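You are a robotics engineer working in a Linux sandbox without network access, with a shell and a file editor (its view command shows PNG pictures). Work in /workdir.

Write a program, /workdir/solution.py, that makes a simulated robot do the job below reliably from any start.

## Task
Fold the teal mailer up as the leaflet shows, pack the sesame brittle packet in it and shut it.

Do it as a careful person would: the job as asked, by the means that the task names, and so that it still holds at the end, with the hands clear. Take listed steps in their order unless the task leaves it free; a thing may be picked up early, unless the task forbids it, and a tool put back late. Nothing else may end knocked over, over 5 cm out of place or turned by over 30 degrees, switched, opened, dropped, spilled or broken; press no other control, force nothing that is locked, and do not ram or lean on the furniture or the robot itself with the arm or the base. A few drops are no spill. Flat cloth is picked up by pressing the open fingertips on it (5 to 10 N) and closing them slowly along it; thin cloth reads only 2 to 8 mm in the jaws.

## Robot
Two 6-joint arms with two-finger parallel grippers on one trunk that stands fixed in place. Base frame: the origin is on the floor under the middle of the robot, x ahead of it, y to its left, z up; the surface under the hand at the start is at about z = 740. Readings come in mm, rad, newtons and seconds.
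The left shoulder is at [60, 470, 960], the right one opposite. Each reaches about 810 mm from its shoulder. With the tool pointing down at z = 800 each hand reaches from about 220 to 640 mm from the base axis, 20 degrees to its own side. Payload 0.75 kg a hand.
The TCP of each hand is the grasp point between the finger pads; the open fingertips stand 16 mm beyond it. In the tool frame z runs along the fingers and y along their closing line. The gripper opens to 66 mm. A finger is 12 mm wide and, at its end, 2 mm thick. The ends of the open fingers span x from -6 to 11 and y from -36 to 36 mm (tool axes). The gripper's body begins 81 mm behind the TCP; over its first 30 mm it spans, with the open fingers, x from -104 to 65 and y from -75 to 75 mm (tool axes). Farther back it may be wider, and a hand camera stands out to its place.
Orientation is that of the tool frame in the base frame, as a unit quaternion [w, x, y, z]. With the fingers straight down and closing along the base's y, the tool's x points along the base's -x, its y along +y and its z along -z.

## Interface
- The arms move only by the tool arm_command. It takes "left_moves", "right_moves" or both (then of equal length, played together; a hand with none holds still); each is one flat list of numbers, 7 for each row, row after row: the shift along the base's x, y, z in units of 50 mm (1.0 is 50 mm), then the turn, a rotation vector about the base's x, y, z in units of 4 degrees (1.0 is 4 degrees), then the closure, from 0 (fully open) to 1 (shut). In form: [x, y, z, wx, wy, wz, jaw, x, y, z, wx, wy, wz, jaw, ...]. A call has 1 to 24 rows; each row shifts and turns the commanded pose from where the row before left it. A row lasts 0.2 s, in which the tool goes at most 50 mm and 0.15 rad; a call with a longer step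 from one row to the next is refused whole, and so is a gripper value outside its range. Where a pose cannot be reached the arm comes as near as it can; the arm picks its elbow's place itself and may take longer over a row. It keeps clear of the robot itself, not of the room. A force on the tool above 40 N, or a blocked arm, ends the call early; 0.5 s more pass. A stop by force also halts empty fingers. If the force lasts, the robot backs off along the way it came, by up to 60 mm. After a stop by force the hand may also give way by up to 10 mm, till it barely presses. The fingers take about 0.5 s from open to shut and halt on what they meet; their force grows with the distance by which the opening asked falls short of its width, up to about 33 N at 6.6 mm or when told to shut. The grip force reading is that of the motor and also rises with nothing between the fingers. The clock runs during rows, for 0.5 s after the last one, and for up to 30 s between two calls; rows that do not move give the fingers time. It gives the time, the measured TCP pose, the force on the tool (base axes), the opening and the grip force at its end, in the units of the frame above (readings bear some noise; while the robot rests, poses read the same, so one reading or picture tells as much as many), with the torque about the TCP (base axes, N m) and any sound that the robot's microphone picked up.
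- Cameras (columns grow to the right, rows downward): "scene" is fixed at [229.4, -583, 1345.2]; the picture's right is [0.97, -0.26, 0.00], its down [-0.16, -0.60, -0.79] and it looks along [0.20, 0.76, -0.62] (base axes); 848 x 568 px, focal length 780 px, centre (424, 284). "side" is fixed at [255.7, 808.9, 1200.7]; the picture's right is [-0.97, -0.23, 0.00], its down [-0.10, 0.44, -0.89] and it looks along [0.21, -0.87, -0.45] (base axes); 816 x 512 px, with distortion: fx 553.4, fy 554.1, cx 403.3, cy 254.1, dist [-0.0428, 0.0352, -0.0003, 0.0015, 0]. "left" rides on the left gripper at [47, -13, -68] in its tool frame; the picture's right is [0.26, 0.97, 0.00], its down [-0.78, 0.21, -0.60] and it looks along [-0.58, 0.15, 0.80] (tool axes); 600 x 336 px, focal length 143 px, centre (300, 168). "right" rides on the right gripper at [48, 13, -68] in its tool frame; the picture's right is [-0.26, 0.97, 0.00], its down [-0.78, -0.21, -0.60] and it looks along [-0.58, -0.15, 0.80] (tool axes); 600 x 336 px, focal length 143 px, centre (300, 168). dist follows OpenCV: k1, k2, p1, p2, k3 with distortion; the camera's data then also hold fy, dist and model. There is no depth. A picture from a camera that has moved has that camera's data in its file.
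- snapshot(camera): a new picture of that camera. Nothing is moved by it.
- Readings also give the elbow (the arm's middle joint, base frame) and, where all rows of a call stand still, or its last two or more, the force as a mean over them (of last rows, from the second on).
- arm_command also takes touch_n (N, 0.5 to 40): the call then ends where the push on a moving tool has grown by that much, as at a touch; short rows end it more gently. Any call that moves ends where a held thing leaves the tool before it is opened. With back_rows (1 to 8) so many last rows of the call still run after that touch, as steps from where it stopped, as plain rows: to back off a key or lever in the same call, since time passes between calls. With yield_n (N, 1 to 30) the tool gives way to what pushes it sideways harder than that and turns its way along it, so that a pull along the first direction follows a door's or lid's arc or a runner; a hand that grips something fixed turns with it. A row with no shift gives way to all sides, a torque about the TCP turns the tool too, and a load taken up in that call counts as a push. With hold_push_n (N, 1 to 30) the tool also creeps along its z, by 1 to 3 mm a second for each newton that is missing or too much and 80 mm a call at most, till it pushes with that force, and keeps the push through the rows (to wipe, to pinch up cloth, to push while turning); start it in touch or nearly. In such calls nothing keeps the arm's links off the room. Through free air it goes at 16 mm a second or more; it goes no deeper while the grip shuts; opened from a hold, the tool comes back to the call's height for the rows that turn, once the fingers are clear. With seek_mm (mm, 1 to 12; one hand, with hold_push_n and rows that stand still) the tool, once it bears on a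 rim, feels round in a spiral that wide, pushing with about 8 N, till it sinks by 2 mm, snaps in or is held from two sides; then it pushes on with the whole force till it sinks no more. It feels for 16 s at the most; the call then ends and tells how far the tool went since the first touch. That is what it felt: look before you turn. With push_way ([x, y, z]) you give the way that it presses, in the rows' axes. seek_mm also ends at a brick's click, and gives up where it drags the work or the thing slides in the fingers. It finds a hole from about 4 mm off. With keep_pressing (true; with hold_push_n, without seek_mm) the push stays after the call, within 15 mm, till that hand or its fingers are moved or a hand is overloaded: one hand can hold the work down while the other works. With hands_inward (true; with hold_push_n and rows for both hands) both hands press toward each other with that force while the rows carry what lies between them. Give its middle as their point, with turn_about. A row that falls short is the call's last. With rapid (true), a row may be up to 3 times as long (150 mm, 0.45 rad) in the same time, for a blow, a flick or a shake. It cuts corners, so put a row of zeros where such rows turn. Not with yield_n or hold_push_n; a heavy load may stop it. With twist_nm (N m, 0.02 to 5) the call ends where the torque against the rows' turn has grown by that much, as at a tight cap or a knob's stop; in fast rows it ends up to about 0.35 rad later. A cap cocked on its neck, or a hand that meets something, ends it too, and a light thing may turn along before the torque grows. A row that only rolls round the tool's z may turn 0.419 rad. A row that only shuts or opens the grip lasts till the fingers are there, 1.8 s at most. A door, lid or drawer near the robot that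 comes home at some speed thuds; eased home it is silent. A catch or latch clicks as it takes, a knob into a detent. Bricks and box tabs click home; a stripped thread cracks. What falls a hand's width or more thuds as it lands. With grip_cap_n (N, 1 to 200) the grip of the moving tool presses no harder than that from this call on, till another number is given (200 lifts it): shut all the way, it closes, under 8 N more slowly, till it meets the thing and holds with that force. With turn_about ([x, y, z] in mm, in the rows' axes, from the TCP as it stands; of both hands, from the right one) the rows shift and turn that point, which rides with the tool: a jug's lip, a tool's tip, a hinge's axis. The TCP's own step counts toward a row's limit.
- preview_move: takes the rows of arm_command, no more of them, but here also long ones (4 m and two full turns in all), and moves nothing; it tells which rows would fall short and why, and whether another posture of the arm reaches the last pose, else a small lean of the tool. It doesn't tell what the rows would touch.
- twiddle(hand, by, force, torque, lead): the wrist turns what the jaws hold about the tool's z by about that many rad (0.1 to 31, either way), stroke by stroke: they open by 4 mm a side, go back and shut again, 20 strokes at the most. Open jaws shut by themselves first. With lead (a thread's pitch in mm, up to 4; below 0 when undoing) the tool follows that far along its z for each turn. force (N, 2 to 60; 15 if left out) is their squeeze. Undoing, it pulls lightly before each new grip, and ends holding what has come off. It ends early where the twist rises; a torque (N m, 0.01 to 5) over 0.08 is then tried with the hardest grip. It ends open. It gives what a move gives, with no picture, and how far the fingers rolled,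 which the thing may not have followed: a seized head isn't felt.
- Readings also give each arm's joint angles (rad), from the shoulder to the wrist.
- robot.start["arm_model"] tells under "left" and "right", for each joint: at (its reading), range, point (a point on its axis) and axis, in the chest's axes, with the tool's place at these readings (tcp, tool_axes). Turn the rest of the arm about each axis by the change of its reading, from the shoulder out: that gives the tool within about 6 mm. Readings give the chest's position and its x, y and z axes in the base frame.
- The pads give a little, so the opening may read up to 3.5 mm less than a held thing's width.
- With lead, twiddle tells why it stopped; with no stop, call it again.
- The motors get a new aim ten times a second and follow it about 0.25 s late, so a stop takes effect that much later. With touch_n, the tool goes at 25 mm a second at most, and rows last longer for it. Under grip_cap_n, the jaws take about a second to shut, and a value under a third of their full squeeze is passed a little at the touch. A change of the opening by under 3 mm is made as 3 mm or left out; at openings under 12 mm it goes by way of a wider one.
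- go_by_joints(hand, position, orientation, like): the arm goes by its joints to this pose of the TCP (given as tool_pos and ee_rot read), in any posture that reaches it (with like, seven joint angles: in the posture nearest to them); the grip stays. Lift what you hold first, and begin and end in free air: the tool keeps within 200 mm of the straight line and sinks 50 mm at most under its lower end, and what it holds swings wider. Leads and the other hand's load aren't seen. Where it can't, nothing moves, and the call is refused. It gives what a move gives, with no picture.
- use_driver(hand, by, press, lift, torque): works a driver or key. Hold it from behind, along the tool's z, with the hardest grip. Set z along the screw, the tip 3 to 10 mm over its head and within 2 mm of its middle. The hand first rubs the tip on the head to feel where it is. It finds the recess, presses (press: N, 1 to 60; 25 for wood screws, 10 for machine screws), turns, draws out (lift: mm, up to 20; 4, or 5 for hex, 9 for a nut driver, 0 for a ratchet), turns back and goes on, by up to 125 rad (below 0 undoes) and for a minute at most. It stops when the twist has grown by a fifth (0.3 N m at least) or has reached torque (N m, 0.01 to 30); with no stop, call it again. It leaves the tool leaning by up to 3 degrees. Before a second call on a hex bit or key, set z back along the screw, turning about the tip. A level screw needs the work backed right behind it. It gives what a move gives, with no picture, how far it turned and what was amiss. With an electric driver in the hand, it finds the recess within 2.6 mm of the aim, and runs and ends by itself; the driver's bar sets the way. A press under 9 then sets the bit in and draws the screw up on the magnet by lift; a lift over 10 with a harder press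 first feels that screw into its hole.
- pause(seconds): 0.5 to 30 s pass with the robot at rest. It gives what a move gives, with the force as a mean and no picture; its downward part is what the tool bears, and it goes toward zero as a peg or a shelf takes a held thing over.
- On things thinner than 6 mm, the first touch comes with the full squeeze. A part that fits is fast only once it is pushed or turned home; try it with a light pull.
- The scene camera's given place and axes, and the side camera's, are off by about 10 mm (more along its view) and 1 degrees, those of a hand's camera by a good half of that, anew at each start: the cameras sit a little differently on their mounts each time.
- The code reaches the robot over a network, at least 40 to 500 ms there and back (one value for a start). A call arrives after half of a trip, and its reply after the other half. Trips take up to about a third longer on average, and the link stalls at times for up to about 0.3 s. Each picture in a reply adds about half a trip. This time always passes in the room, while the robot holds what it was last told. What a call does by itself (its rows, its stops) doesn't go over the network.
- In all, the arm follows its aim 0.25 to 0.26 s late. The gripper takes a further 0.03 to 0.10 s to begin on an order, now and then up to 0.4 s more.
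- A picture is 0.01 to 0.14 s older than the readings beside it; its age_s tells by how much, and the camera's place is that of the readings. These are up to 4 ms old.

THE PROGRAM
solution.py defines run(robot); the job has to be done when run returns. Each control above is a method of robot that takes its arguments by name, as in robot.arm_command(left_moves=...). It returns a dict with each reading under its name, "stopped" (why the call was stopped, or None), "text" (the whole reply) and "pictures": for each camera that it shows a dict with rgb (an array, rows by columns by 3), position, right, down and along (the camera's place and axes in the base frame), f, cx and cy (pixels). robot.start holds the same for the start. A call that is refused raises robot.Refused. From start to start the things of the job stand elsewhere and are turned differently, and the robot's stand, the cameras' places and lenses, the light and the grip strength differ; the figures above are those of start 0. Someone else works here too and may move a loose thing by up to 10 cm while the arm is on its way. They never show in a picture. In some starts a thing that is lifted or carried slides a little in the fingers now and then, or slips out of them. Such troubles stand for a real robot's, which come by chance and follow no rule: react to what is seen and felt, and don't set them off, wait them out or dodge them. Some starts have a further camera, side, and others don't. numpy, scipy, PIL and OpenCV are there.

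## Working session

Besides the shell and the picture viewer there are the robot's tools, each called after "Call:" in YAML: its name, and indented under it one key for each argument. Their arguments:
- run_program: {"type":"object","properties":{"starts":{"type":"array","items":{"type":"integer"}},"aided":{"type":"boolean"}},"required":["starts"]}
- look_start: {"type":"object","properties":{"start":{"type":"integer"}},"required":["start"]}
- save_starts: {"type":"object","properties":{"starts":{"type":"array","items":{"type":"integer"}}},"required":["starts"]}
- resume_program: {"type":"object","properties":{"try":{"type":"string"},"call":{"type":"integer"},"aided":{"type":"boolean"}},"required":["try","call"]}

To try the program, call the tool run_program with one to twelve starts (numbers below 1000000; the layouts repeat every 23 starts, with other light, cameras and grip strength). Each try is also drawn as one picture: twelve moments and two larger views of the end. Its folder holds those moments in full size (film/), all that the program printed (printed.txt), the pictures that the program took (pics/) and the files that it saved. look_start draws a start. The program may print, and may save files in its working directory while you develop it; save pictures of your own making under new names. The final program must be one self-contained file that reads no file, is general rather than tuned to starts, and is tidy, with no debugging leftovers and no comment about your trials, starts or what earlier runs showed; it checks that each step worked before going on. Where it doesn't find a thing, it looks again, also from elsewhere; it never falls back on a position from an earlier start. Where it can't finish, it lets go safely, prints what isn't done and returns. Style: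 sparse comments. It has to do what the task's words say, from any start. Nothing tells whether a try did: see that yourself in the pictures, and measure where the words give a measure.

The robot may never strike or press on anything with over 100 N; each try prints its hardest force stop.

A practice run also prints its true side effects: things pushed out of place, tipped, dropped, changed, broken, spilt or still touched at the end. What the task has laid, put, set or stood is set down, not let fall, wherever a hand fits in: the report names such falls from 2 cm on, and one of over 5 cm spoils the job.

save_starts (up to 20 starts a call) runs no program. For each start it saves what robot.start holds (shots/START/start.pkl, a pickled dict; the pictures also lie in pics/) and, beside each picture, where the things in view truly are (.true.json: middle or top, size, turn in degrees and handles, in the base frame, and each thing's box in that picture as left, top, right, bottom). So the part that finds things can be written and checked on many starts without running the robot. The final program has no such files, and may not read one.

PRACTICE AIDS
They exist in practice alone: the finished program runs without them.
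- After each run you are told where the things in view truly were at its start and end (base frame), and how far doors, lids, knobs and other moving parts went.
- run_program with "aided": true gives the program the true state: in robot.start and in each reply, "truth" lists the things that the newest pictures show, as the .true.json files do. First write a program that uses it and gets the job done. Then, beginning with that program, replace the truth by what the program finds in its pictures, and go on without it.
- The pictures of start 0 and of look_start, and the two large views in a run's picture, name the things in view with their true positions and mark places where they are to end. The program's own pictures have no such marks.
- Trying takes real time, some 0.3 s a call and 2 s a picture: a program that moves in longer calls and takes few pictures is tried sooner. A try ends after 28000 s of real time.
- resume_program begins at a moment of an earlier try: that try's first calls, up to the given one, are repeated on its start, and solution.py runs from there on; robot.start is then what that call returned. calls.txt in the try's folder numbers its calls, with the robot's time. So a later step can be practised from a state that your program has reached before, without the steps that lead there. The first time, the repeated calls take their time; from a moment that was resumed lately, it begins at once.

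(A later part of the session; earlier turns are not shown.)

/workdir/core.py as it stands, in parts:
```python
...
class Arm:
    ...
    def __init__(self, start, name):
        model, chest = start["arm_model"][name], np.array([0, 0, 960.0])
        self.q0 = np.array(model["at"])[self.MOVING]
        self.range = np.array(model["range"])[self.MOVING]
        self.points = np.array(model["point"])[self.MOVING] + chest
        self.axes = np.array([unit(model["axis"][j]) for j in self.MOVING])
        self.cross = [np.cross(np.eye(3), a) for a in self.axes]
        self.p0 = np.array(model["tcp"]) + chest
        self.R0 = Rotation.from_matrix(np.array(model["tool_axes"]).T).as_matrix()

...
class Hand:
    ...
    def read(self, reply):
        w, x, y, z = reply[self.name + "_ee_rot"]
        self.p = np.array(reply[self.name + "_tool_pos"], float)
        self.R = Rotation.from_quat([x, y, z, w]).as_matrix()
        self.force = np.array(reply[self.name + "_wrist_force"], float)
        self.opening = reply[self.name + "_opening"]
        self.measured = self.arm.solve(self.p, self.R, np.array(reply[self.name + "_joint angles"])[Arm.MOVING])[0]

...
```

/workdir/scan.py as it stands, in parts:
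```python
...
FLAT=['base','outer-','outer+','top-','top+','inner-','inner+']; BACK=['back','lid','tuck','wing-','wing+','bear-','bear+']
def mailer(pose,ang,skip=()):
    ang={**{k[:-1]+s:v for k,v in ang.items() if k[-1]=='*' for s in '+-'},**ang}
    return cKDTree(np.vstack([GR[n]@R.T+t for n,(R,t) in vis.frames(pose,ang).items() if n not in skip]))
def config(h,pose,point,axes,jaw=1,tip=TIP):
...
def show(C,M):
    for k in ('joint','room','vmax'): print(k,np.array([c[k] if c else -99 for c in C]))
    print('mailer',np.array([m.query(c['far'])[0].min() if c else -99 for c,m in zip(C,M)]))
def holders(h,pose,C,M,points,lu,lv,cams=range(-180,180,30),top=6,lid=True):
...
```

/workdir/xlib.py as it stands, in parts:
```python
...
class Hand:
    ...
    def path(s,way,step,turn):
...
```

View /workdir/start0/pics/000_scene.png

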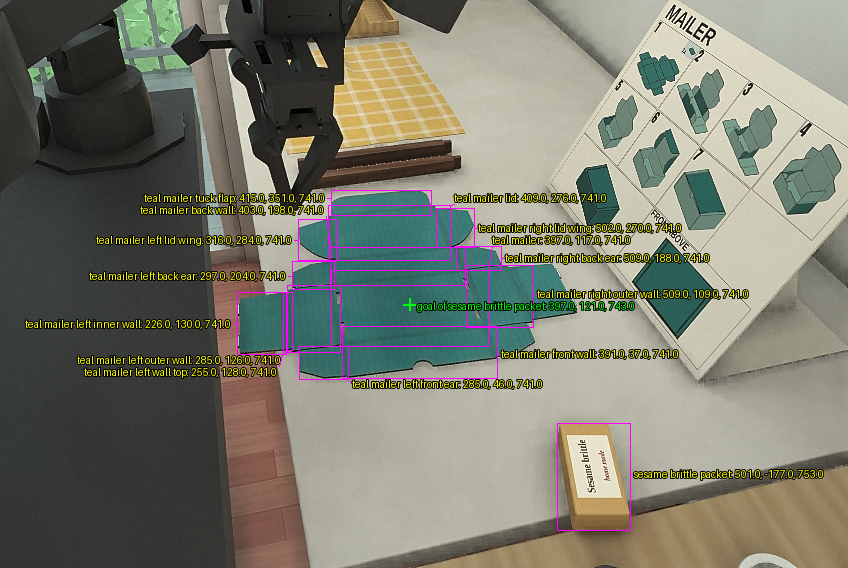

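```bash
cd /workdir && cat vis.py && cat runs/035_start19/log.txt | cut -c1-220; cat runs/034_start19/log.txt | cut -c1-220; ls runs/035_start19 runs/035_start19/pics runs/034_start19/pics
```

```text
import numpy as np, cv2
from scipy.spatial.transform import Rotation as Rot
def rv(v): return Rot.from_rotvec(v).as_matrix()
TABLE=740.; HALF=1.35
def panels():
    def sym(p): return p+[(-u,v) for u,v in p[::-1]]
    def arc(u,v,r,a,b): return [(u+r*np.cos(t),v+r*np.sin(t)) for t in np.radians(np.linspace(a,b,5))]
    P={'base':(None,None,None,sym([(85.9,-54),(85.9,54)])),
       'front':('base',(0,-54),(0,-1),sym([(83.5,-54),(83.5,-107.8)]+arc(0,-107.8,10.5,0,80))),
       'back':('base',(0,54),(0,1),sym([(83.5,54),(83.5,107)])),
       'lid':('back',(0,107),(0,1),sym([(75.3,107),(75.3,211.6)])),
       'tuck':('lid',(0,211.6),(0,1),sym([(70.4,211.6)]+arc(48.4,238.3,22,0,90)))}
    ear=[(82.4,57.5),(131,57.5),(133.3,60),(133.3,89.5),(108,104),(82.4,106)]
    inner=[(145.6,51.3),(198.5,48.5),(198.5,37.5),(202,36),(202,20.5),(198.5,19)]
    for s,k in ((-1,'-'),(1,'+')):
        def add(name,parent,u,p): P[name+k]=(parent,(s*u,0),(s,0),[(s*a,b) for a,b in p])
        add('fear','front',82.4,[(u,-v) for u,v in ear]); add('bear','back',82.4,ear)
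        add('outer','base',85.9,[(85.9,55.5),(138.8,55.5),(138.8,-55.5),(85.9,-55.5)])
        add('top','outer'+k,138.8,[(138.8,51.5),(145.6,51.5),(145.6,-51.5),(138.8,-51.5)])
        add('inner','top'+k,145.6,inner+[(u,-v) for u,v in inner[::-1]])
        add('wing','lid',74.5,[(74.5,206.5),(119.3,191),(119.3,155),(105,131),(90,115),(77,109),(74.5,109)])
    out={}
    for n,(par,at,d,p) in P.items():
        p=np.array(p,float)
        if np.sum(p[:,0]*np.roll(p[:,1],-1)-p[:,1]*np.roll(p[:,0],-1))<0: p=p[::-1]
        out[n]=(par,par and np.array([*at,0.]),par and np.cross([*d,0.],[0,0,1]),np.c_[p,np.zeros(len(p))])
    return out
PANELS=panels(); NAMES=list(PANELS)
def rim(p,step=4):
    S=[];N=[]
    for a,b in zip(p,np.roll(p,-1,0)):
        L=np.linalg.norm(b-a); n=max(1,int(L/step)); t=(b-a)/L
        S+=[a+(b-a)*(k+.5)/n for k in range(n)]; N+=[(t[1],-t[0],0)]*n
    return np.array(S),np.array(N)
RIMS={n:rim(p[3]) for n,p in PANELS.items()}
def frames(pose,ang):
    F={'base':(rv([0,0,np.radians(pose[2])]),np.array([pose[0],pose[1],TABLE+HALF]))}
    for n,(par,at,ax,_) in PANELS.items():
        if par:
            R,t=F[par]; r=rv(ax*np.radians(ang.get(n,0))); F[n]=(R@r,t+R@(at-r@at))
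    return F
class View:
    def __init__(s,c):
        s.p=np.array(c['position'],float); s.R=Rot.from_matrix(np.array([c['right'],c['down'],c['along']]).T).as_matrix()
        s.f=np.array([c['f'],c.get('fy',c['f'])]); s.c=np.array([c['cx'],c['cy']],float); s.k=c.get('dist'); s.rgb=c['rgb']
        f=c['rgb'].astype('f4'); s.chroma=cv2.GaussianBlur((f[...,1]+f[...,2])/2-f[...,0],(0,0),.7); s.light=cv2.GaussianBlur(f.max(2),(0,0),.7)
        s.teal=(s.chroma>20)&(s.chroma>.3*s.light)&(np.abs(f[...,1]-f[...,2])<.6*s.chroma+6)
        s.pivot=s.p.copy(); s.p0,s.R0=s.p.copy(),s.R.copy(); s.d=np.zeros(6); s.sigma=np.array([10,10,10,.02,.02,.02])
    def move(s,d):
        s.d=d; r=rv(d[3:]); s.p=s.pivot+d[:3]+r@(s.p0-s.pivot); s.R=r@s.R0
    def px(s,P):
        c=(P-s.p)@s.R; x=c[...,:2]/np.maximum(c[...,2:],1)
        if s.k is not None:
            r=np.minimum((x*x).sum(-1,keepdims=True),2); x=x*(1+s.k[0]*r+s.k[1]*r*r)
        return x*s.f+s.c-.5
    def depth(s,P): return (P-s.p)@s.R[:,2]
def sample(im,p): return cv2.remap(im,p[...,0].astype('f4'),p[...,1].astype('f4'),cv2.INTER_LINEAR,borderValue=np.nan)
def inside(poly,q):
    a,b=poly[:,None,:2],np.roll(poly,-1,0)[:,None,:2]; dy=b[...,1]-a[...,1]
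    return (((a[...,1]>q[:,1])!=(b[...,1]>q[:,1]))&(q[:,0]<a[...,0]+(q[:,1]-a[...,1])*(b[...,0]-a[...,0])/np.where(dy==0,1,dy))).sum(0)%2==1
def covered(F,eye,P):
    hit=np.zeros(len(P),bool)
    for n,(R,t) in F.items():
        o=(eye-t)@R; d=(P-eye)@R; k=(np.sign(o[2])*HALF-o[2])/np.where(np.abs(d[:,2])<1e-9,1e-9,d[:,2])
        hit|=(k>0)&inside(PANELS[n][3],o+k[:,None]*d)
    return hit
def outline(v,F):
    P=[];N=[];T=[];I=[]
    for i,(n,(R,t)) in enumerate(F.items()):
        S,U=RIMS[n]; side=np.sign((v.p-t)@R[:,2])
        P.append((S+[0,0,side*HALF])@R.T+t); N.append(U@R.T); T.append(np.cross([0,0,1],U)@R.T); I+=[i]*len(S)
    P,N,T=map(np.vstack,(P,N,T)); I=np.array(I); x=v.px(P); h,w=v.teal.shape
    k=(v.depth(P)>15)&(x>2).all(1)&(x<[w-3,h-3]).all(1); P,N,T,I,x=P[k],N[k],T[k],I[k],x[k]
    t=v.px(P+T*.5)-x; n=t[:,::-1]*[1,-1]/np.linalg.norm(t,axis=1,keepdims=True); g=((v.px(P+N*.5)-x)*n).sum(1)*2; n*=np.sign(g)[:,None]
    out=np.minimum(2.5/np.maximum(np.abs(g),1e-3),25)[:,None]
    k=~covered(F,v.p,P+N*out)&~covered(F,v.p,P+N*out*.3)&(np.abs(g)>.1)
    return P[k],x[k],n[k],I[k]
def find_edges(v,x,n,reach):
    t=np.arange(-reach-5,reach+5.1,.5); Q=x[:,None]+t[None,:,None]*n[:,None]; C=sample(v.chroma,Q); L=sample(v.light,Q)
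    a,b=C[:,6:-14],C[:,14:-6]; g=C[:,9:-11]-C[:,11:-9]; t=t[10:-10]
    ok=(a>20)&(a>.28*L[:,6:-14])&(b<.45*a)&(np.maximum(L[:,14:-6],L[:,20:])>.75*L[:,6:-14])&(g>.12*a)
    ok[:,1:-1]&=(g[:,1:-1]>=g[:,:-2])&(g[:,1:-1]>g[:,2:]); ok[:,[0,-1]]=False
    j=np.argmin(np.where(ok,np.abs(t),1e9),1); i=np.arange(len(x)); found=ok[i,j]; j=np.clip(j,1,len(t)-2)
    l,m,r=g[i,j-1],g[i,j],g[i,j+1]
    with np.errstate(all='ignore'): return np.where(found,t[j]+.25*(l-r)/(l-2*m+r),0),found
def chain(n): return [n]+chain(PANELS[n][0]) if PANELS[n][0] else []
def fit(views,pose,ang,loose={},spose=(.01,.01,.01),reach=(24,16,10,6,4,3,3)):
    free=list(loose); x0=np.r_[pose,[ang.get(n,0) for n in free],np.zeros(6*len(views))]; m=3+len(free)
    x=np.r_[x0[:m],np.concatenate([v.d for v in views])]; sig=np.r_[spose,[loose[n] for n in free],np.concatenate([v.sigma for v in views])]
    for r in reach:
        ang={**ang,**dict(zip(free,x[3:m]))}; F=frames(x[:3],ang); rows=[];res=[];total=0
        for k,v in enumerate(views):
            P,u,n,I=outline(v,F); total+=len(P)
            if not len(P): continue
            e,ok=find_edges(v,u,n,r); P,u,n,I,e=P[ok],u[ok],n[ok],I[ok],e[ok]
            G=np.stack([((v.px(P+d*.2)-u)*n).sum(1)/.2 for d in np.eye(3)],1); J=np.zeros((len(P),len(x)))
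            J[:,:2]=G[:,:2]; J[:,2]=np.cross(P-F['base'][1],G)[:,2]*np.pi/180
            for j,name in enumerate(free):
                R,t=F[name]; _,at,ax,_=PANELS[name]; below=np.array([name in chain(a) for a in NAMES])[I]
                J[:,3+j]=below*(np.cross(P-R@at-t,G)@(R@ax))*np.pi/180
            J[:,m+6*k:m+6*k+6]=-np.c_[G,np.cross(P-v.pivot-v.d[:3],G)]; rows.append(J); res.append(e)
        if not rows: return x[:3],ang,dict(n=0,good=0,total=total,sd=sig[:m],rms=9)
        J=np.vstack(rows); e=np.concatenate(res); dx=np.zeros(len(x))
        for c in (r/2,r/4,r/6):
            c=max(c,.6); w=1/(1+((e-J@dx)/c)**2)**2/(4*c)**2
            A=J.T@(J*w[:,None])+np.diag(sig**-2.); dx=np.linalg.solve(A,J.T@(w*e)+(x0-x)/sig**2)
        x=x+dx
        for k,v in enumerate(views): v.move(x[m+6*k:m+6*k+6])
    e=e-J@dx; good=np.abs(e)<1.2
    return x[:3],{**ang,**dict(zip(free,x[3:m]))},dict(n=len(e),good=int(good.sum()),total=total,sd=np.sqrt(np.diag(np.linalg.inv(A))),rms=np.sqrt(np.mean(e[good]**2)) if good.any() else 9)
def draw(v,pose,ang,k=2):
    im=cv2.resize(v.rgb,None,fx=k,fy=k,interpolation=cv2.INTER_CUBIC); F=frames(pose,ang)
    for n,(R,t) in F.items():
        P=RIMS[n][0]@R.T+t+R[:,2]*HALF*np.sign((v.p-t)@R[:,2])
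        for p in v.px(P[v.depth(P)>15]):
            if np.abs(p).max()<2000: cv2.circle(im,tuple(int(a) for a in (p+.5)*k),1,(255,255,0),-1)
    P,u,n,I=outline(v,F)
    if len(P):
        e,ok=find_edges(v,u,n,3)
        for p,g in zip(u,ok&(np.abs(e)<1.2)): cv2.circle(im,tuple(int(a) for a in (p+.5)*k),2,(0,255,0) if g else (255,0,0),-1)
    return im[...,::-1]
161 gripped B=74 F=86 be+=94 be-=42 fe+=102 fe-=100 lid=14 w-=6 @ 420 49 -93 [  3.5  64.2 161.8] F [0 0 0] max 0 6
163 carried B=67 F=86 be+=94 be-=42 fe+=102 fe-=100 lid=14 w-=6 @ 423 99 -91 tilt 10 [  1.7  63.3 200.1] F [10 15  1] max 17 5
167 moved B=73 F=86 be+=94 be-=42 fe+=102 fe-=100 lid=14 w-=6 @ 421 101 -91
172 clamped B=72 F=86 be+=94 be-=42 fe+=102 fe-=100 lid=14 w-=6 @ 414 99 -92 [-56.3 -65.   45.3] F [-7 -3 17] max 18 2
CK l 172 /workdir/runs/035_start19
177 landed B=72 F=88 be+=94 be-=42 fe+=102 fe-=100 lid=14 w-=6 @ 414 98 -92 [214.2 -22.    2.5] F [ 5 -3  5] max 19 7
179 edge B=72 F=88 be+=94 be-=42 fe+=102 fe-=100 lid=14 w-=6 @ 415 99 -91 [199.4 -23.8   3. ] F [18 -6  3] max 19 19
180 side 30 B=72 F=89 be+=94 be-=42 fe+=102 fe-=100 i+=15 lid=14 o+=11 t+=22 w-=6 @ 416 100 -90 [179.6 -20.6  57.1] F [ 5  0 -6] max 19 7
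181 side 60 B=72 F=89 be+=94 be-=42 fe+=102 fe-=100 lid=14 t+=5 w-=6 @ 416 100 -90 [132.1 -21.   84. ] F [10 -6  1] max 17 11
182 side 85 B=72 F=89 be+=94 be-=42 fe+=102 fe-=100 lid=14 t+=5 w-=6 @ 415 100 -90 [ 89.5 -18.9  90.4] F [13 -8  1] max 17 15
183 top 140 B=72 F=89 be+=94 be-=42 fe+=102 fe-=100 lid=14 t+=5 w-=6 @ 415 100 -90 [46.  -9.9 64.9] F [ 19 -10   1] max 18 21
185 top 195 B=72 F=89 be+=94 be-=42 fe+=102 fe-=100 lid=14 t+=5 w-=6 @ 415 100 -90 [44.7 -8.  25.3] F [13 -5  2] max 17 14
  > 186 ['right hand out of reach, approached as far as the arm can: row 2 (row 2: joint 2 at its end (1 is at the shoulder); short by 24.0 mm and 0.017 rad)']
113 clamped B=74 F=90 fe+=-9 fe-=-9 lid=14 @ 426 48 -91 [-46.3 -55.   30.5] F [ 2  3 12] max 12 3
116 ear 45 B=87 F=89 be+=44 fe+=-9 fe-=-8 lid=14 @ 426 48 -91 [114.6  32.3  24.8] F [-5 10 -7] max 11 13
117 ear 150 B=68 F=89 be+=154 fe+=-8 fe-=-8 lid=14 @ 426 48 -91 [50.4 41.8 23.9] F [14 -8  3] max 11 16
119 ear 157 B=67 F=89 be+=160 fe+=-8 fe-=-8 lid=14 @ 426 48 -91 [49.2 46.1 23.6] F [12 -9  3] max 11 15
121 ear free B=67 F=89 be+=94 fe+=-8 fe-=-8 lid=14 @ 426 48 -91 [132.7 -24.3 106. ] F [-10   6  -4] max 11 12
124 ear 45 B=67 F=89 be+=94 fe+=54 fe-=-8 lid=14 @ 426 48 -90 [108.8 -25.4  26.8] F [ 9 -9  2] max 9 13
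125 ear 150 B=67 F=89 be+=94 fe+=171 fe-=-8 lid=14 @ 426 48 -90 [ 47.3 -35.2  24.8] F [13 -6  2] max 10 14
127 ear 157 B=67 F=88 be+=94 fe+=172 fe-=-8 lid=14 @ 426 48 -91 [ 47.2 -35.6  24.7] F [-7 10 -3] max 11 12
129 ear free B=67 F=89 be+=94 fe+=102 fe-=-8 lid=14 @ 426 48 -91 [126.2 -18.8 107.7] F [-9  8 -4] max 10 12
131 ears B=67 F=86 be+=94 fe+=102 fe-=-8 lid=14 @ 426 48 -91
136 clamped B=67 F=90 be+=94 fe+=102 fe-=-8 lid=14 @ 427 49 -90 [ 44.  -51.8  32.6] F [-5  6 13] max 5 15
140 ear 45 B=87 F=89 be+=94 be-=32 fe+=102 fe-=-8 lid=14 @ 427 49 -90 [-112.7   38.3   27.1] F [ 1 10 -6] max 11 11
141 ear 150 B=86 F=92 be+=94 be-=74 fe+=102 fe-=-8 lid=15 o+=3 w-=15 @ 446 28 -106 tilt 3 [-68.1  59.5  22.4] F [-15  -5   4] max 16 15
143 ear 157 B=86 F=93 be+=94 be-=75 fe+=102 fe-=-8 lid=15 o+=3 w-=16 @ 448 25 -108 tilt 3 [-64.5  62.5  21.9] F [-16  -8   4] max 18 15
145 ear free B=76 F=88 be+=94 be-=42 fe+=102 fe-=-8 lid=13 w-=6 @ 429 44 -93 [-131.9  -20.7  107.7] F [ 6  6 -4] max 9 11
148 ear 45 B=76 F=89 be+=94 be-=42 fe+=102 fe-=43 lid=13 w-=6 @ 429 44 -93 [-110.8  -22.9   27.2] F [-5 -7  4] max 9 11
149 ear 150 B=76 F=89 be+=94 be-=42 fe+=102 fe-=168 lid=13 w-=6 @ 429 44 -93 [-48.9 -33.   25.6] F [-8 -4  2] max 9 11
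151 ear 157 B=76 F=89 be+=94 be-=42 fe+=102 fe-=170 lid=13 w-=6 @ 427 46 -91 [-48.1 -36.   26.3] F [ 6 12 -3] max 13 13
153 ear free B=76 F=89 be+=94 be-=42 fe+=102 fe-=100 lid=13 w-=6 @ 427 46 -91 [-126.2  -20.6  109.9] F [ 6  8 -3] max 10 10
155 ears B=76 F=86 be+=94 be-=42 fe+=102 fe-=100 lid=13 w-=6 @ 427 46 -91
CK k 155 /workdir/runs/034_start19
runs/034_start19/pics:
145_scene.json
145_scene.png
170_scene.json
170_scene.png
197_scene.json
197_scene.png

runs/035_start19:
calls.txt
film
film.png
log.txt
pics
printed.txt
solution.py

runs/035_start19/pics:
200_scene.json
200_scene.png
213_scene.json
213_scene.png
```

View /workdir/tmp/leaf.png

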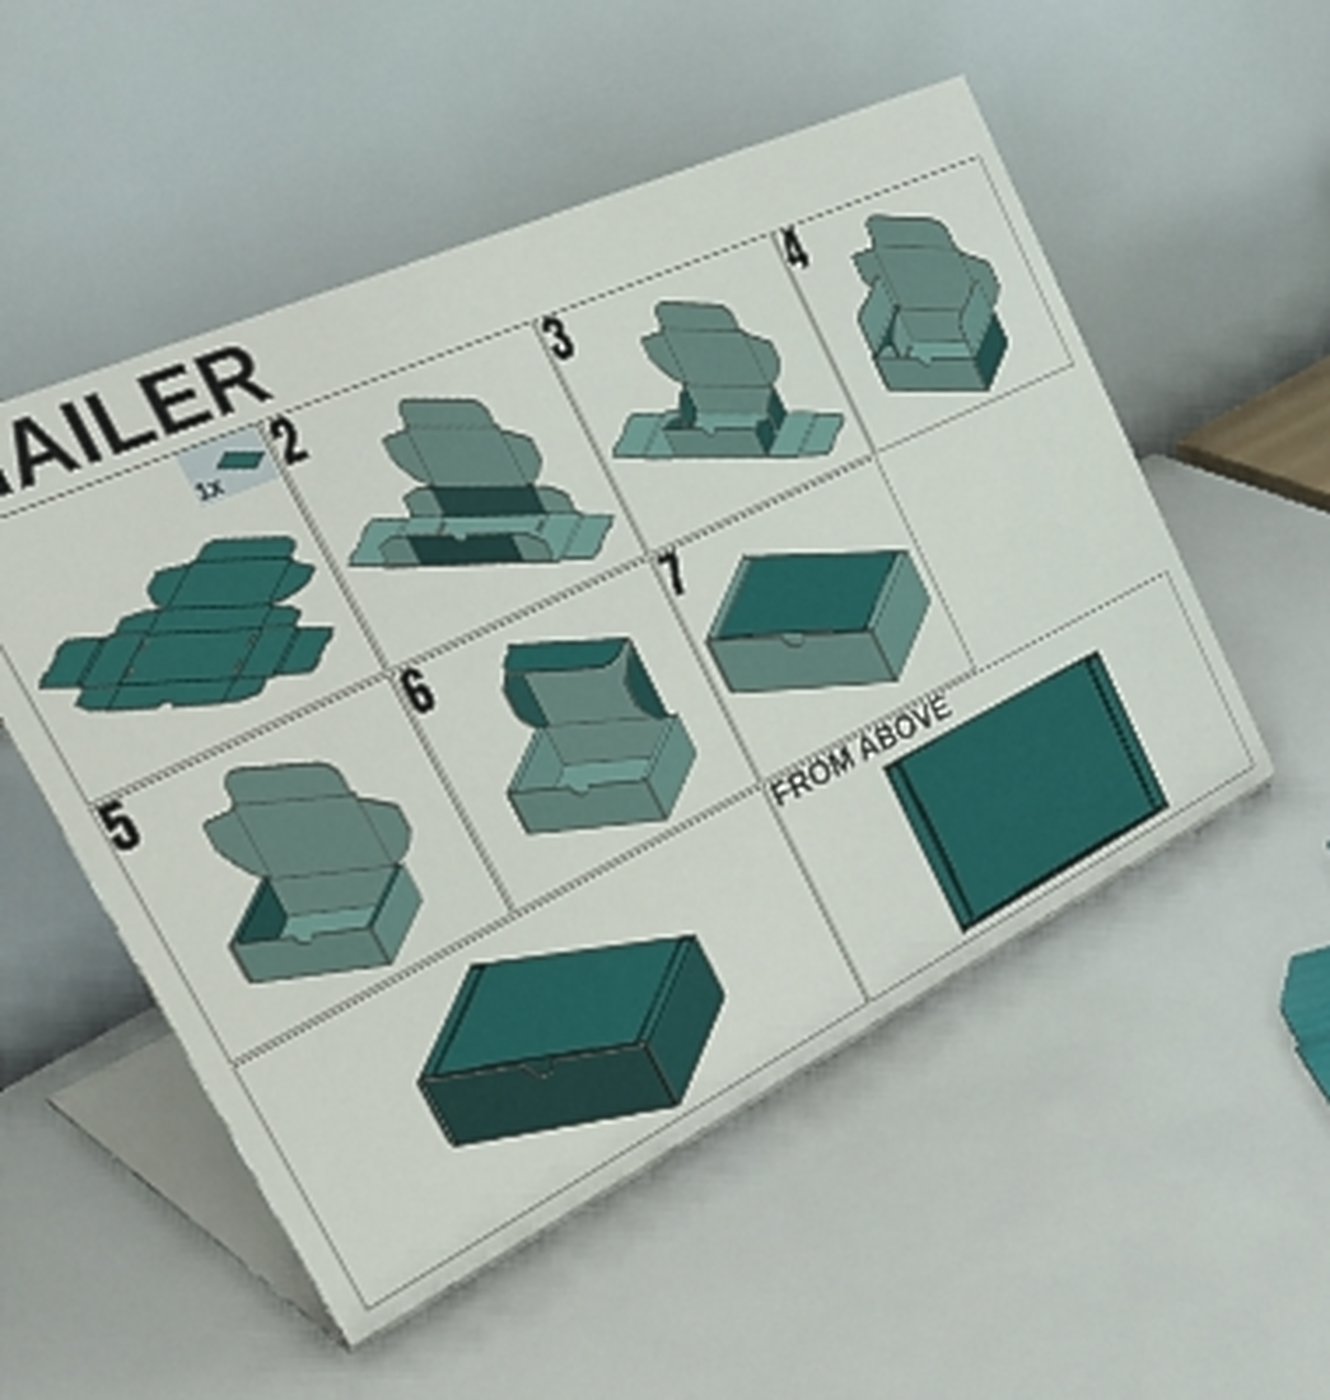

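View /workdir/runs/034_start19/film.png

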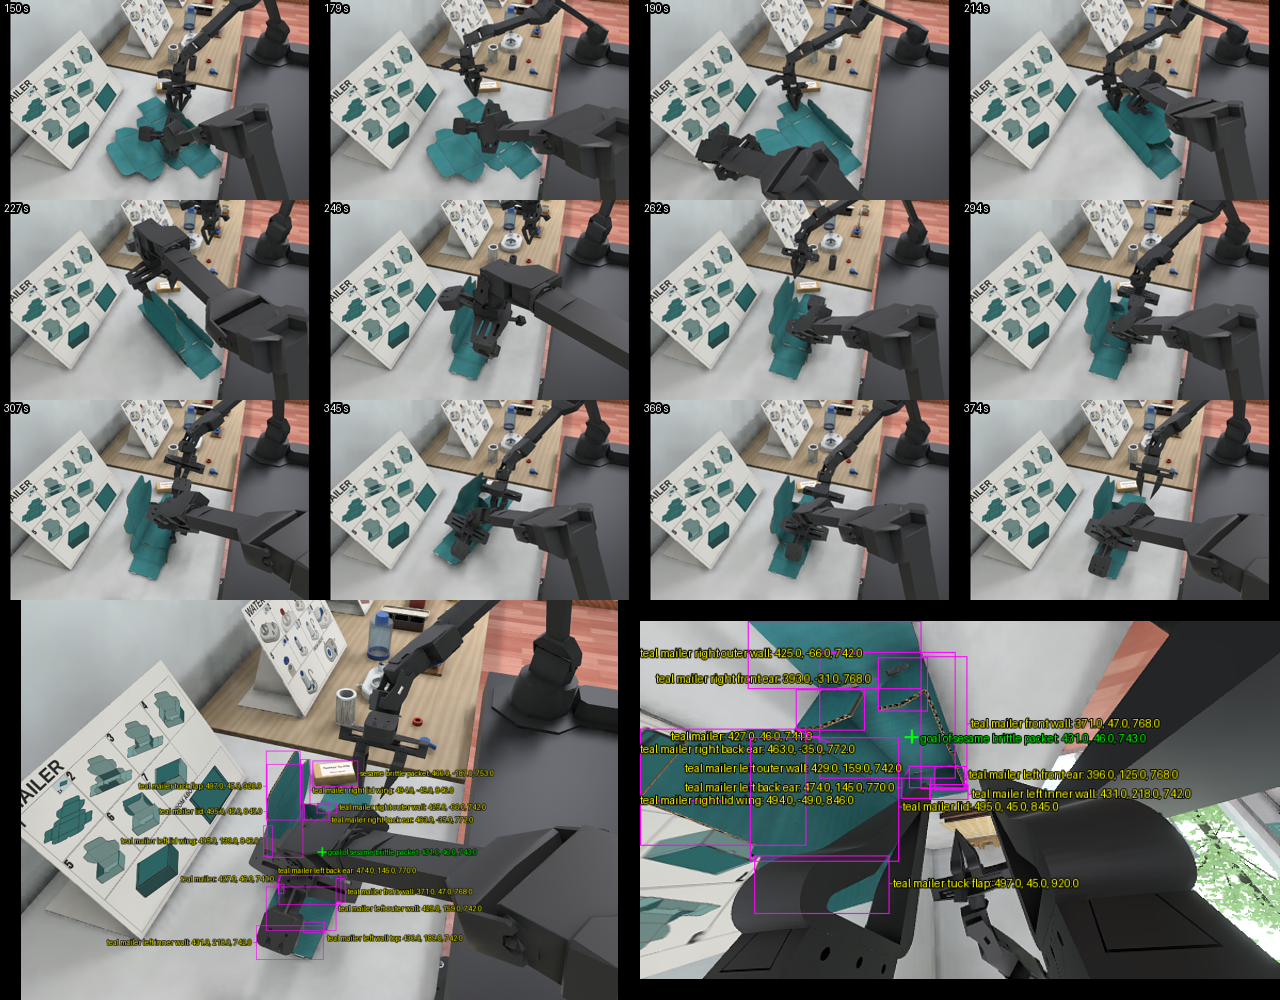

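```bash
cd /workdir && cat ortho.py; cat tmp/map.py | head -40; python3 -c "
import json,numpy as np
for n in range(23):
    T={}
    import glob
    for f in glob.glob(f'shots/{n}/pics/*.true.json'):
        for t in json.load(open(f))['things']: T[t['name']]=t
    m=T['teal mailer']; p=T['sesame brittle packet']
    print(n,np.round(m['centre'][:2]),round(m['yaw']),np.round(p['centre'][:2]),round(p['yaw']),p.get('size'),len(glob.glob(f'shots/{n}/pics/*.png')),[k for k in T if 'mailer' not in k and 'sesame' not in k])
"
```

```text
import pickle,json,numpy as np,cv2,sys
def proj(c,P):
    d=P-np.array(c['position']); x=d@np.array(c['right']); y=d@np.array(c['down']); z=d@np.array(c['along']); x/=z; y/=z
    if c.get('dist') is not None and np.any(c.get('dist')):
        k1,k2,p1,p2,k3=c['dist'][:5]; r=x*x+y*y; g=1+k1*r+k2*r*r+k3*r**3; x,y=x*g+2*p1*x*y+p2*(r+2*x*x),y*g+p1*(r+2*y*y)+2*p2*x*y
    return np.where(z>0,x*c['f']+c['cx'],-1),y*c.get('fy',c['f'])+c['cy']
def ortho(c,s=3):
    X,Y=np.meshgrid(np.arange(820,100,-s),np.arange(560,-400,-s),indexing='ij')
    u,v=proj(c,np.stack([X,Y,X*0+740.],-1)); return cv2.remap(c['rgb'],u.astype('f4'),v.astype('f4'),cv2.INTER_LINEAR)
if __name__=='__main__':
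    T=[]
    for n in range(23):
        s=pickle.load(open(f'shots/{n}/start.pkl','rb')); im=np.ascontiguousarray(ortho(s['pictures']['scene']))
        for x in (200,400,600): cv2.line(im,(0,(820-x)//3),(320,(820-x)//3),(255,0,0),1)
        cv2.line(im,(560//3,0),(560//3,240),(255,0,0),1); cv2.putText(im,str(n),(3,18),0,.7,(255,255,0),2); T.append(im)
    T+= [T[0]*0]*2
    cv2.imwrite('tmp/m.png',np.vstack([np.hstack(T[i:i+5]) for i in range(0,25,5)])[...,::-1])
import sys,pickle; sys.path.insert(0,'/workdir')
from core import *
s=pickle.load(open('/workdir/shots/19/start.pkl','rb')); A=Arm(s,'left')
print(A.points.round(1),A.axes.round(2),A.p0,A.q0)
R=about_z(-90)@tool_axes(-35,0,90); p=np.array([388,115,840.])-R@TIP
A.range[5]=[-9,9]
for r in (0,2,-2): print(A.solve(p,R,np.array([-.8,.6,1.2,0,1.3,r])))
0 [397. 117.] -4 [ 501. -177.] 75 [105.0, 48.0, 26.0] 4 []
1 [298. 219.] -79 [437. -50.] 79 [105.0, 48.0, 26.0] 4 ['cartridge stopper', 'water filter base', 'spout stand', 'rubber seal', 'holder bar', 'leaflet']
2 [410. 189.] 6 [400. -60.] -159 [105.0, 48.0, 26.0] 4 ['holder bar']
3 [388. 162.] -66 [ 413. -142.] 4 [105.0, 48.0, 26.0] 4 ['holder bar']
4 [374. 102.] -125 [ 357. -127.] 17 [105.0, 48.0, 26.0] 4 ['holder bar']
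5 [327. 259.] -131 [347. -37.] 8 [105.0, 48.0, 26.0] 4 ['holder bar']
6 [319. 191.] -83 [436.  -4.] -103 [105.0, 48.0, 26.0] 4 ['filter lever']
7 [390. 191.] -28 [411. -64.] 131 [105.0, 48.0, 26.0] 4 ['holder bar']
8 [406. 178.] -14 [336. -45.] 126 [105.0, 48.0, 26.0] 4 ['holder bar', 'filter lever']
9 [422. 189.] -93 [542.   5.] 164 [105.0, 48.0, 26.0] 4 ['cartridge stopper', 'spout stand', 'holder bar', 'water filter base']
10 [290. 134.] -70 [488. -62.] -145 [105.0, 48.0, 26.0] 4 []
11 [288. 121.] -67 [472. -86.] -111 [105.0, 48.0, 26.0] 4 ['holder bar']
12 [452. 176.] 150 [508. -90.] -131 [105.0, 48.0, 26.0] 4 ['filter lever', 'carbon cartridge']
13 [361.   9.] -118 [ 348. -232.] -161 [105.0, 48.0, 26.0] 4 ['carbon cartridge']
14 [375.  82.] -32 [ 337. -144.] 0 [105.0, 48.0, 26.0] 4 ['carbon cartridge', 'filter lever']
15 [475. 142.] 4 [563. -51.] -132 [105.0, 48.0, 26.0] 4 ['holder bar']
16 [353. 103.] -119 [ 472. -147.] 6 [105.0, 48.0, 26.0] 4 ['holder bar']
17 [438.  32.] 61 [ 379. -226.] -136 [105.0, 48.0, 26.0] 4 ['carbon cartridge']
18 [378.  64.] -78 [ 529. -168.] 61 [105.0, 48.0, 26.0] 4 []
19 [420. -13.] 4 [ 466. -183.] -156 [105.0, 48.0, 26.0] 4 ['pleated sleeve', 'carbon cartridge', 'filter lever']
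20 [485.  98.] 48 [ 520. -143.] -151 [105.0, 48.0, 26.0] 4 []
21 [315. 190.] -83 [346. -96.] 68 [105.0, 48.0, 26.0] 4 ['holder bar', 'filter lever', 'carbon cartridge']
22 [309. 197.] -66 [512.  37.] 0 [105.0, 48.0, 26.0] 4 ['cartridge stopper', 'spout stand', 'water filter base', 'holder bar', 'upper tier']
```

```bash
cd /workdir && python3 ortho.py
```

```text
(no output)
```

View /workdir/tmp/m.png

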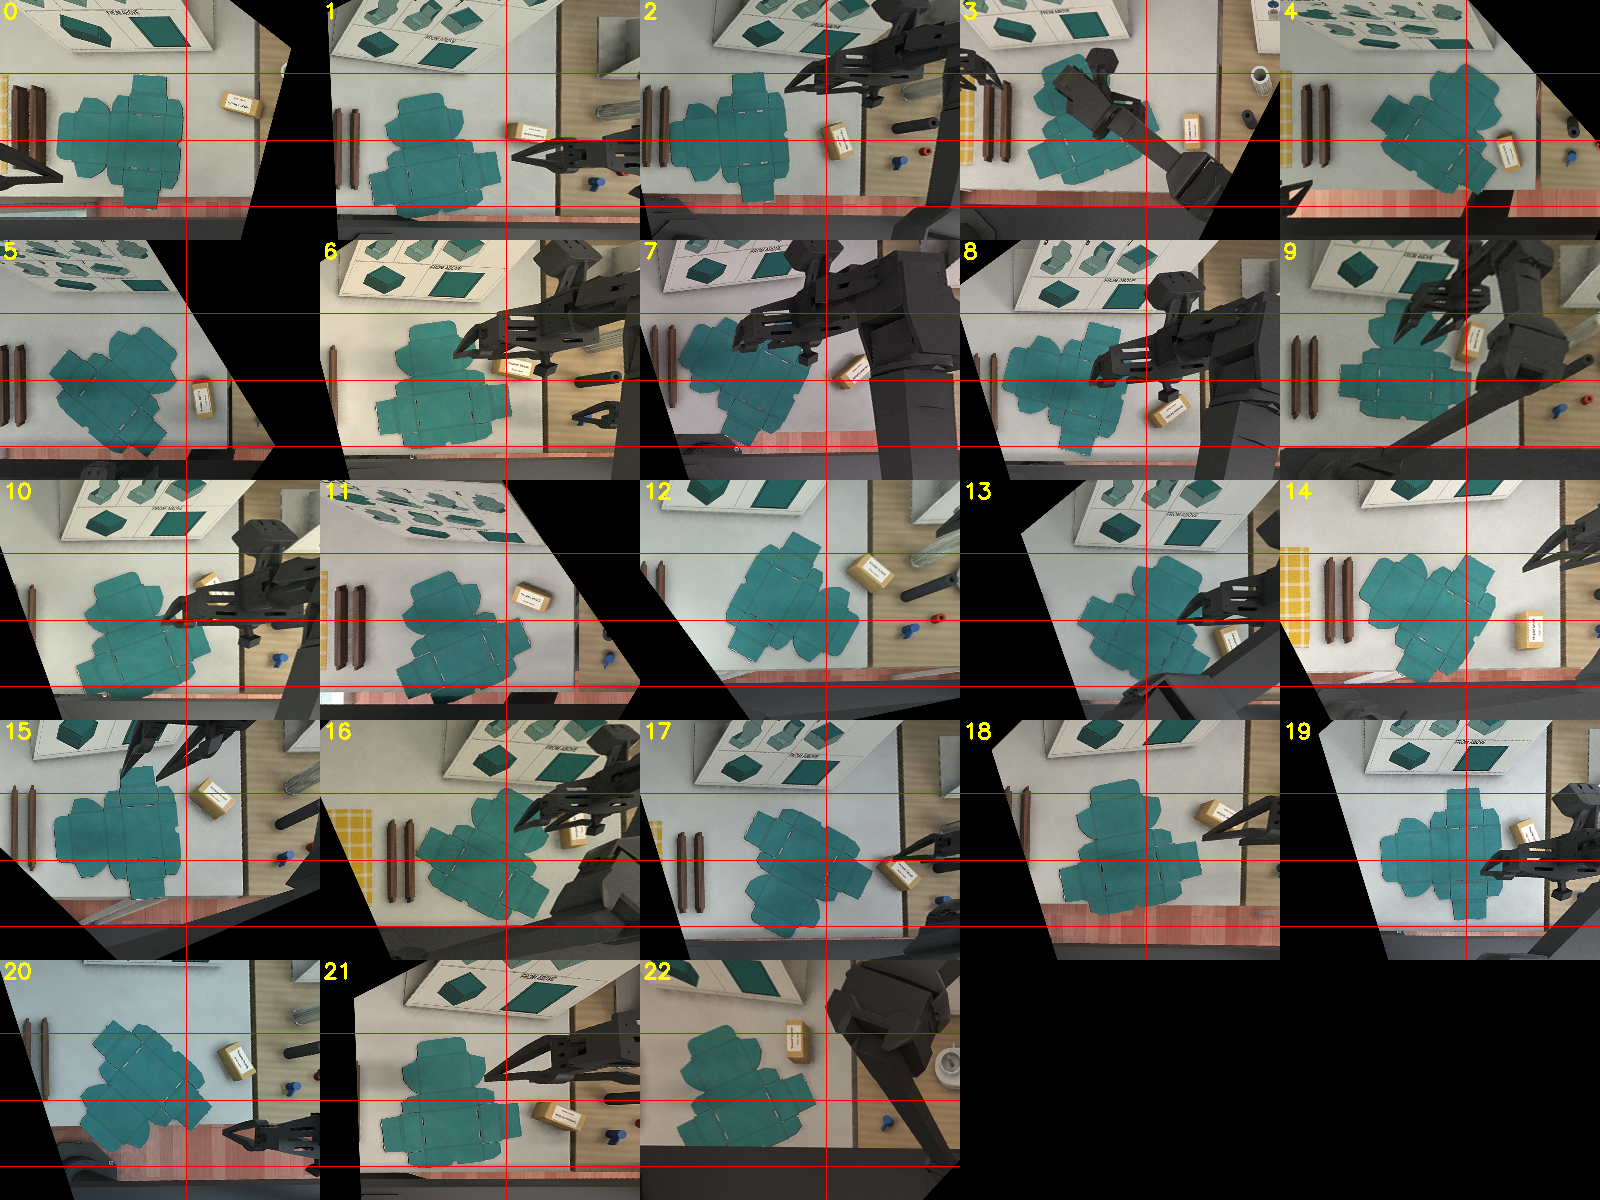

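```bash
cd /workdir && python3 - <<'E'
import re
s=open('core.py').read()
s=s.replace('''        self.range = np.array(model["range"])[self.MOVING]
''','''        self.range = np.array(model["range"])[self.MOVING]
        self.range[1, 1] -= 0.2
''')
open('core.py','w').write(s)
E
cat > tmp/s.py <<'E'
import sys; sys.path.insert(0,'/workdir')
from scan import *
print(A['right'].range.round(2).tolist())
ang={'front':88,'back':76,'lid':14,'fear*':95,'bear*':95}
for pose in ((385,90,-90),(400,30,-90),(380,90,-110)):
  for cam,lv,lu in ((90,0,0),(90,-15,10),(90,-25,10),(-90,-25,0),(-90,-25,12),(-90,-18,12)):
    C=[];M=[]
    for (u,z,l) in ((205,3,38),(150,50,30),(100,90,20),(45,54,lu),(60,22,lu)):
        j=1 if z<10 else 0.2
        C.append(config('right',pose,(u+33*(1-j),-10,z),(l,lv*(1 if u<120 else .5),cam),j)); M.append(mailer(pose,ang,FLAT))
    print(pose,cam,lv,lu,'q1',[round(c['q'][1],2) if c else None for c in C],'q5',[int(np.degrees(c['q'][4])) if c else None for c in C],'q6',[int(np.degrees(c['q'][5])) if c else None for c in C],'room',int(min(c['room'] for c in C if c)) if any(C) else None,'m',[int(m.query(c['far'])[0].min()) if c else None for c,m in zip(C,M)])
E
python3 tmp/s.py | sed 's/np.float64//g'
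```

```text
[[-3.05, 3.05], [-1.82, 1.02], [0.03, 3.11], [-3.05, 3.05], [-1.83, 2.2], [-3.05, 3.05]]
(385, 90, -90) 90 0 0 q1 [(0.62), (0.53), (0.57), (1.0), (0.98)] q5 [30, 31, 46, 78, 70] q6 [146, -174, -141, -122, -123] room 28 m [98, 69, 36, 17, 17]
(385, 90, -90) 90 -15 10 q1 [(0.6), (0.49), (0.5), (0.77), (0.79)] q5 [24, 22, 31, 47, 41] q6 [133, -174, -122, -111, -111] room 24 m [105, 74, 56, 21, 9]
(385, 90, -90) 90 -25 10 q1 [(0.59), (0.48), (0.48), (0.75), (0.77)] q5 [21, 16, 25, 42, 36] q6 [121, -173, -96, -96, -92] room 21 m [109, 74, 54, 20, 2]
(385, 90, -90) -90 -25 0 q1 [(0.6), (0.49), (0.49), (0.85), (0.86)] q5 [22, 17, 25, 58, 52] q6 [-54, 6, 79, 77, 80] room 23 m [104, 65, 56, 18, 13]
(385, 90, -90) -90 -25 12 q1 [(0.6), (0.49), (0.49), (0.74), (0.76)] q5 [22, 17, 25, 40, 34] q6 [-54, 6, 79, 82, 86] room 23 m [104, 65, 56, 17, 15]
(385, 90, -90) -90 -18 12 q1 [(0.61), (0.5), (0.5), (0.75), (0.77)] q5 [24, 22, 30, 43, 37] q6 [-46, 6, 61, 70, 71] room 24 m [101, 62, 57, 3, 3]
(400, 30, -90) 90 0 0 q1 [(0.59), (0.47), (0.48), (0.82), (0.83)] q5 [34, 33, 44, 67, 61] q6 [139, 174, -150, -127, -128] room 28 m [98, 69, 36, 17, 17]
(400, 30, -90) 90 -15 10 q1 [(0.57), (0.43), (0.4), (0.64), (0.67)] q5 [29, 24, 27, 40, 34] q6 [127, 170, -133, -116, -115] room 24 m [105, 74, 56, 21, 9]
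(400, 30, -90) 90 -25 10 q1 [(0.56), (0.41), (0.38), (0.62), (0.66)] q5 [26, 18, 19, 34, 28] q6 [116, 166, -104, -96, -91] room 21 m [109, 74, 54, 20, 2]
(400, 30, -90) -90 -25 0 q1 [(0.56), (0.43), (0.39), (0.7), (0.73)] q5 [26, 19, 19, 48, 43] q6 [-59, -11, 71, 77, 81] room 23 m [104, 65, 56, 18, 13]
(400, 30, -90) -90 -25 12 q1 [(0.56), (0.43), (0.39), (0.61), (0.65)] q5 [26, 19, 19, 32, 26] q6 [-59, -11, 71, 81, 85] room 23 m [104, 65, 56, 17, 15]
(400, 30, -90) -90 -18 12 q1 [(0.57), (0.44), (0.4), (0.63), (0.66)] q5 [28, 24, 25, 36, 30] q6 [-52, -8, 50, 66, 67] room 24 m [101, 62, 57, 3, 3]
(380, 90, -110) 90 0 0 q1 [None, (0.42), (0.49), (0.97), (0.95)] q5 [None, 12, 37, 76, 68] q6 [None, -139, -106, -99, -99] room 11 m [None, 69, 36, 17, 17]
(380, 90, -110) 90 -15 10 q1 [None, None, (0.49), (0.81), (0.81)] q5 [None, None, 35, 55, 48] q6 [None, None, -77, -84, -81] room 7 m [None, None, 56, 21, 9]
(380, 90, -110) 90 -25 10 q1 [None, (0.41), (0.52), (0.83), (0.84)] q5 [None, 9, 39, 57, 51] q6 [None, -51, -59, -73, -69] room -10 m [None, 74, 54, 20, 2]
(380, 90, -110) -90 -25 0 q1 [None, (0.41), (0.51), (0.95), (0.94)] q5 [None, 8, 39, 73, 66] q6 [None, 121, 118, 96, 99] room 25 m [None, 65, 56, 18, 13]
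(380, 90, -110) -90 -25 12 q1 [None, (0.41), (0.51), (0.8), (0.81)] q5 [None, 8, 39, 54, 48] q6 [None, 121, 118, 107, 111] room 25 m [None, 65, 56, 17, 15]
(380, 90, -110) -90 -18 12 q1 [None, None, (0.49), (0.78), (0.79)] q5 [None, None, 36, 52, 46] q6 [None, None, 105, 98, 102] room 47 m [None, None, 57, 3, 3]
```

```bash
cd /workdir && cat > tmp/s.py <<'E'
import sys; sys.path.insert(0,'/workdir')
from scan import *
ang={'front':88,'back':76,'lid':14,'fear*':95,'bear*':95}
for pose,h,o,s in (((385,90,-90),'right','left',1),((385,90,-90),'left','right',-1),((400,30,-90),'left','right',-1)):
    C=[config(h,pose,(s*u,-12,z),(s*l,-15,90),j) for u,z,l,j in ((190,3,17,.5),(90,85,17,.5),(35,74,15,.5),(70,54,10,.2),(70,22,8,.5))]
    M=[mailer(pose,{**ang,'outer*':90,'top*':90,'inner*':90},['base','front'])]
    print(pose,h); show(C,M*5)
    cams=[-90-90*s+d for d in (-15,0,15,165,180,195)]
    print('clamp'); holders(o,pose,C,M,[(-s*u,-54,z) for u in (25,35,45) for z in (36,)],[-s*a for a in (20,28,35,42)],[0],[-180,0],top=3)
    M=[mailer(pose,{**ang,'outer*':90,'top*':90,'inner*':90},['base'])]
    print('tip'); holders(o,pose,C,M,[(-s*u,v) for u in (20,35,50) for v in (-20,0,15)],[-s*a for a in (10,20,30,40)],[0,-10,-20],range(-180,180,45),top=5)
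E
time python3 tmp/s.py | sed 's/np.float64//g'
```

```text
(385, 90, -90) right
joint [16. 30. 31. 32. 32.]
room [40. 66. 61. 54. 46.]
vmax [-99.  -7.  27.  27.  27.]
mailer [73. 43. 30. 13.  5.]
clamp
((-35, -54, 36), (-28, 0, 0), array([27., 65.,  8., 44., 11.]))
((-45, -54, 36), (-20, 0, 0), array([29., 67.,  7., 44.,  8.]))
((-25, -54, 36), (-35, 0, 0), array([28., 48.,  5., 44., 12.]))
tip
((-50, -20), (-30, -10, 45), array([17., 25.,  2., 33., 27.]))
((-35, -20), (-40, -10, -45), array([27., 16.,  2., 22., 38.]))
((-50, -20), (-20, -10, 0), array([15., 46.,  2., 25., 23.]))
((-35, -20), (-30, 0, 0), array([27., 27.,  2., 10., 23.]))
((-35, -20), (-40, 0, 45), array([25., 14.,  2., 16., 34.]))
(385, 90, -90) left
joint [-99.  17.  24.  26.  24.]
room [-99.  66.  61.  54.  46.]
vmax [-99.  -7.  27.  27.  27.]
mailer [-99.  43.  30.  13.   5.]
clamp
((35, -54, 36), (28, 0, -180), array([21., 65.,  8., 44., 11.]))
((45, -54, 36), (20, 0, -180), array([17., 67.,  7., 44.,  8.]))
((25, -54, 36), (35, 0, -180), array([26., 48.,  5., 44., 12.]))
tip
((50, -20), (30, -10, 45), array([21., 35.,  2., 30., 22.]))
((50, -20), (20, -10, 45), array([34., 49.,  2., 30.,  5.]))
((50, -20), (30, -20, -135), array([12., 32.,  1., 40., 30.]))
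((50, 0), (20, -20, 45), array([29., 50.,  3., 28.,  2.]))
((50, -20), (30, 0, 90), array([11., 45.,  2., 26., 28.]))
(400, 30, -90) left
joint [-99.  22.  27.  28.  29.]
room [-99.  79.  74.  68.  60.]
vmax [-99.  -7.  27.  27.  27.]
mailer [-99.  43.  30.  13.   5.]
clamp
((35, -54, 36), (28, 0, -180), array([26., 65.,  8., 44., 11.]))
((45, -54, 36), (20, 0, -180), array([21., 81.,  7., 44.,  8.]))
((25, -54, 36), (35, 0, -180), array([27., 48.,  5., 44., 12.]))
tip
((50, -20), (30, -10, 45), array([18., 34.,  2., 30., 22.]))
((50, -20), (20, -10, 45), array([28., 49.,  2., 30.,  5.]))
((35, -20), (30, 0, -180), array([29., 27.,  2., 10., 23.]))
((50, -20), (30, -10, -135), array([18., 37.,  1., 22., 33.]))
((50, -20), (30, -10, -180), array([18., 23.,  2., 24., 37.]))
real	0m37.391s
user	0m37.531s
sys	0m0.032s
```

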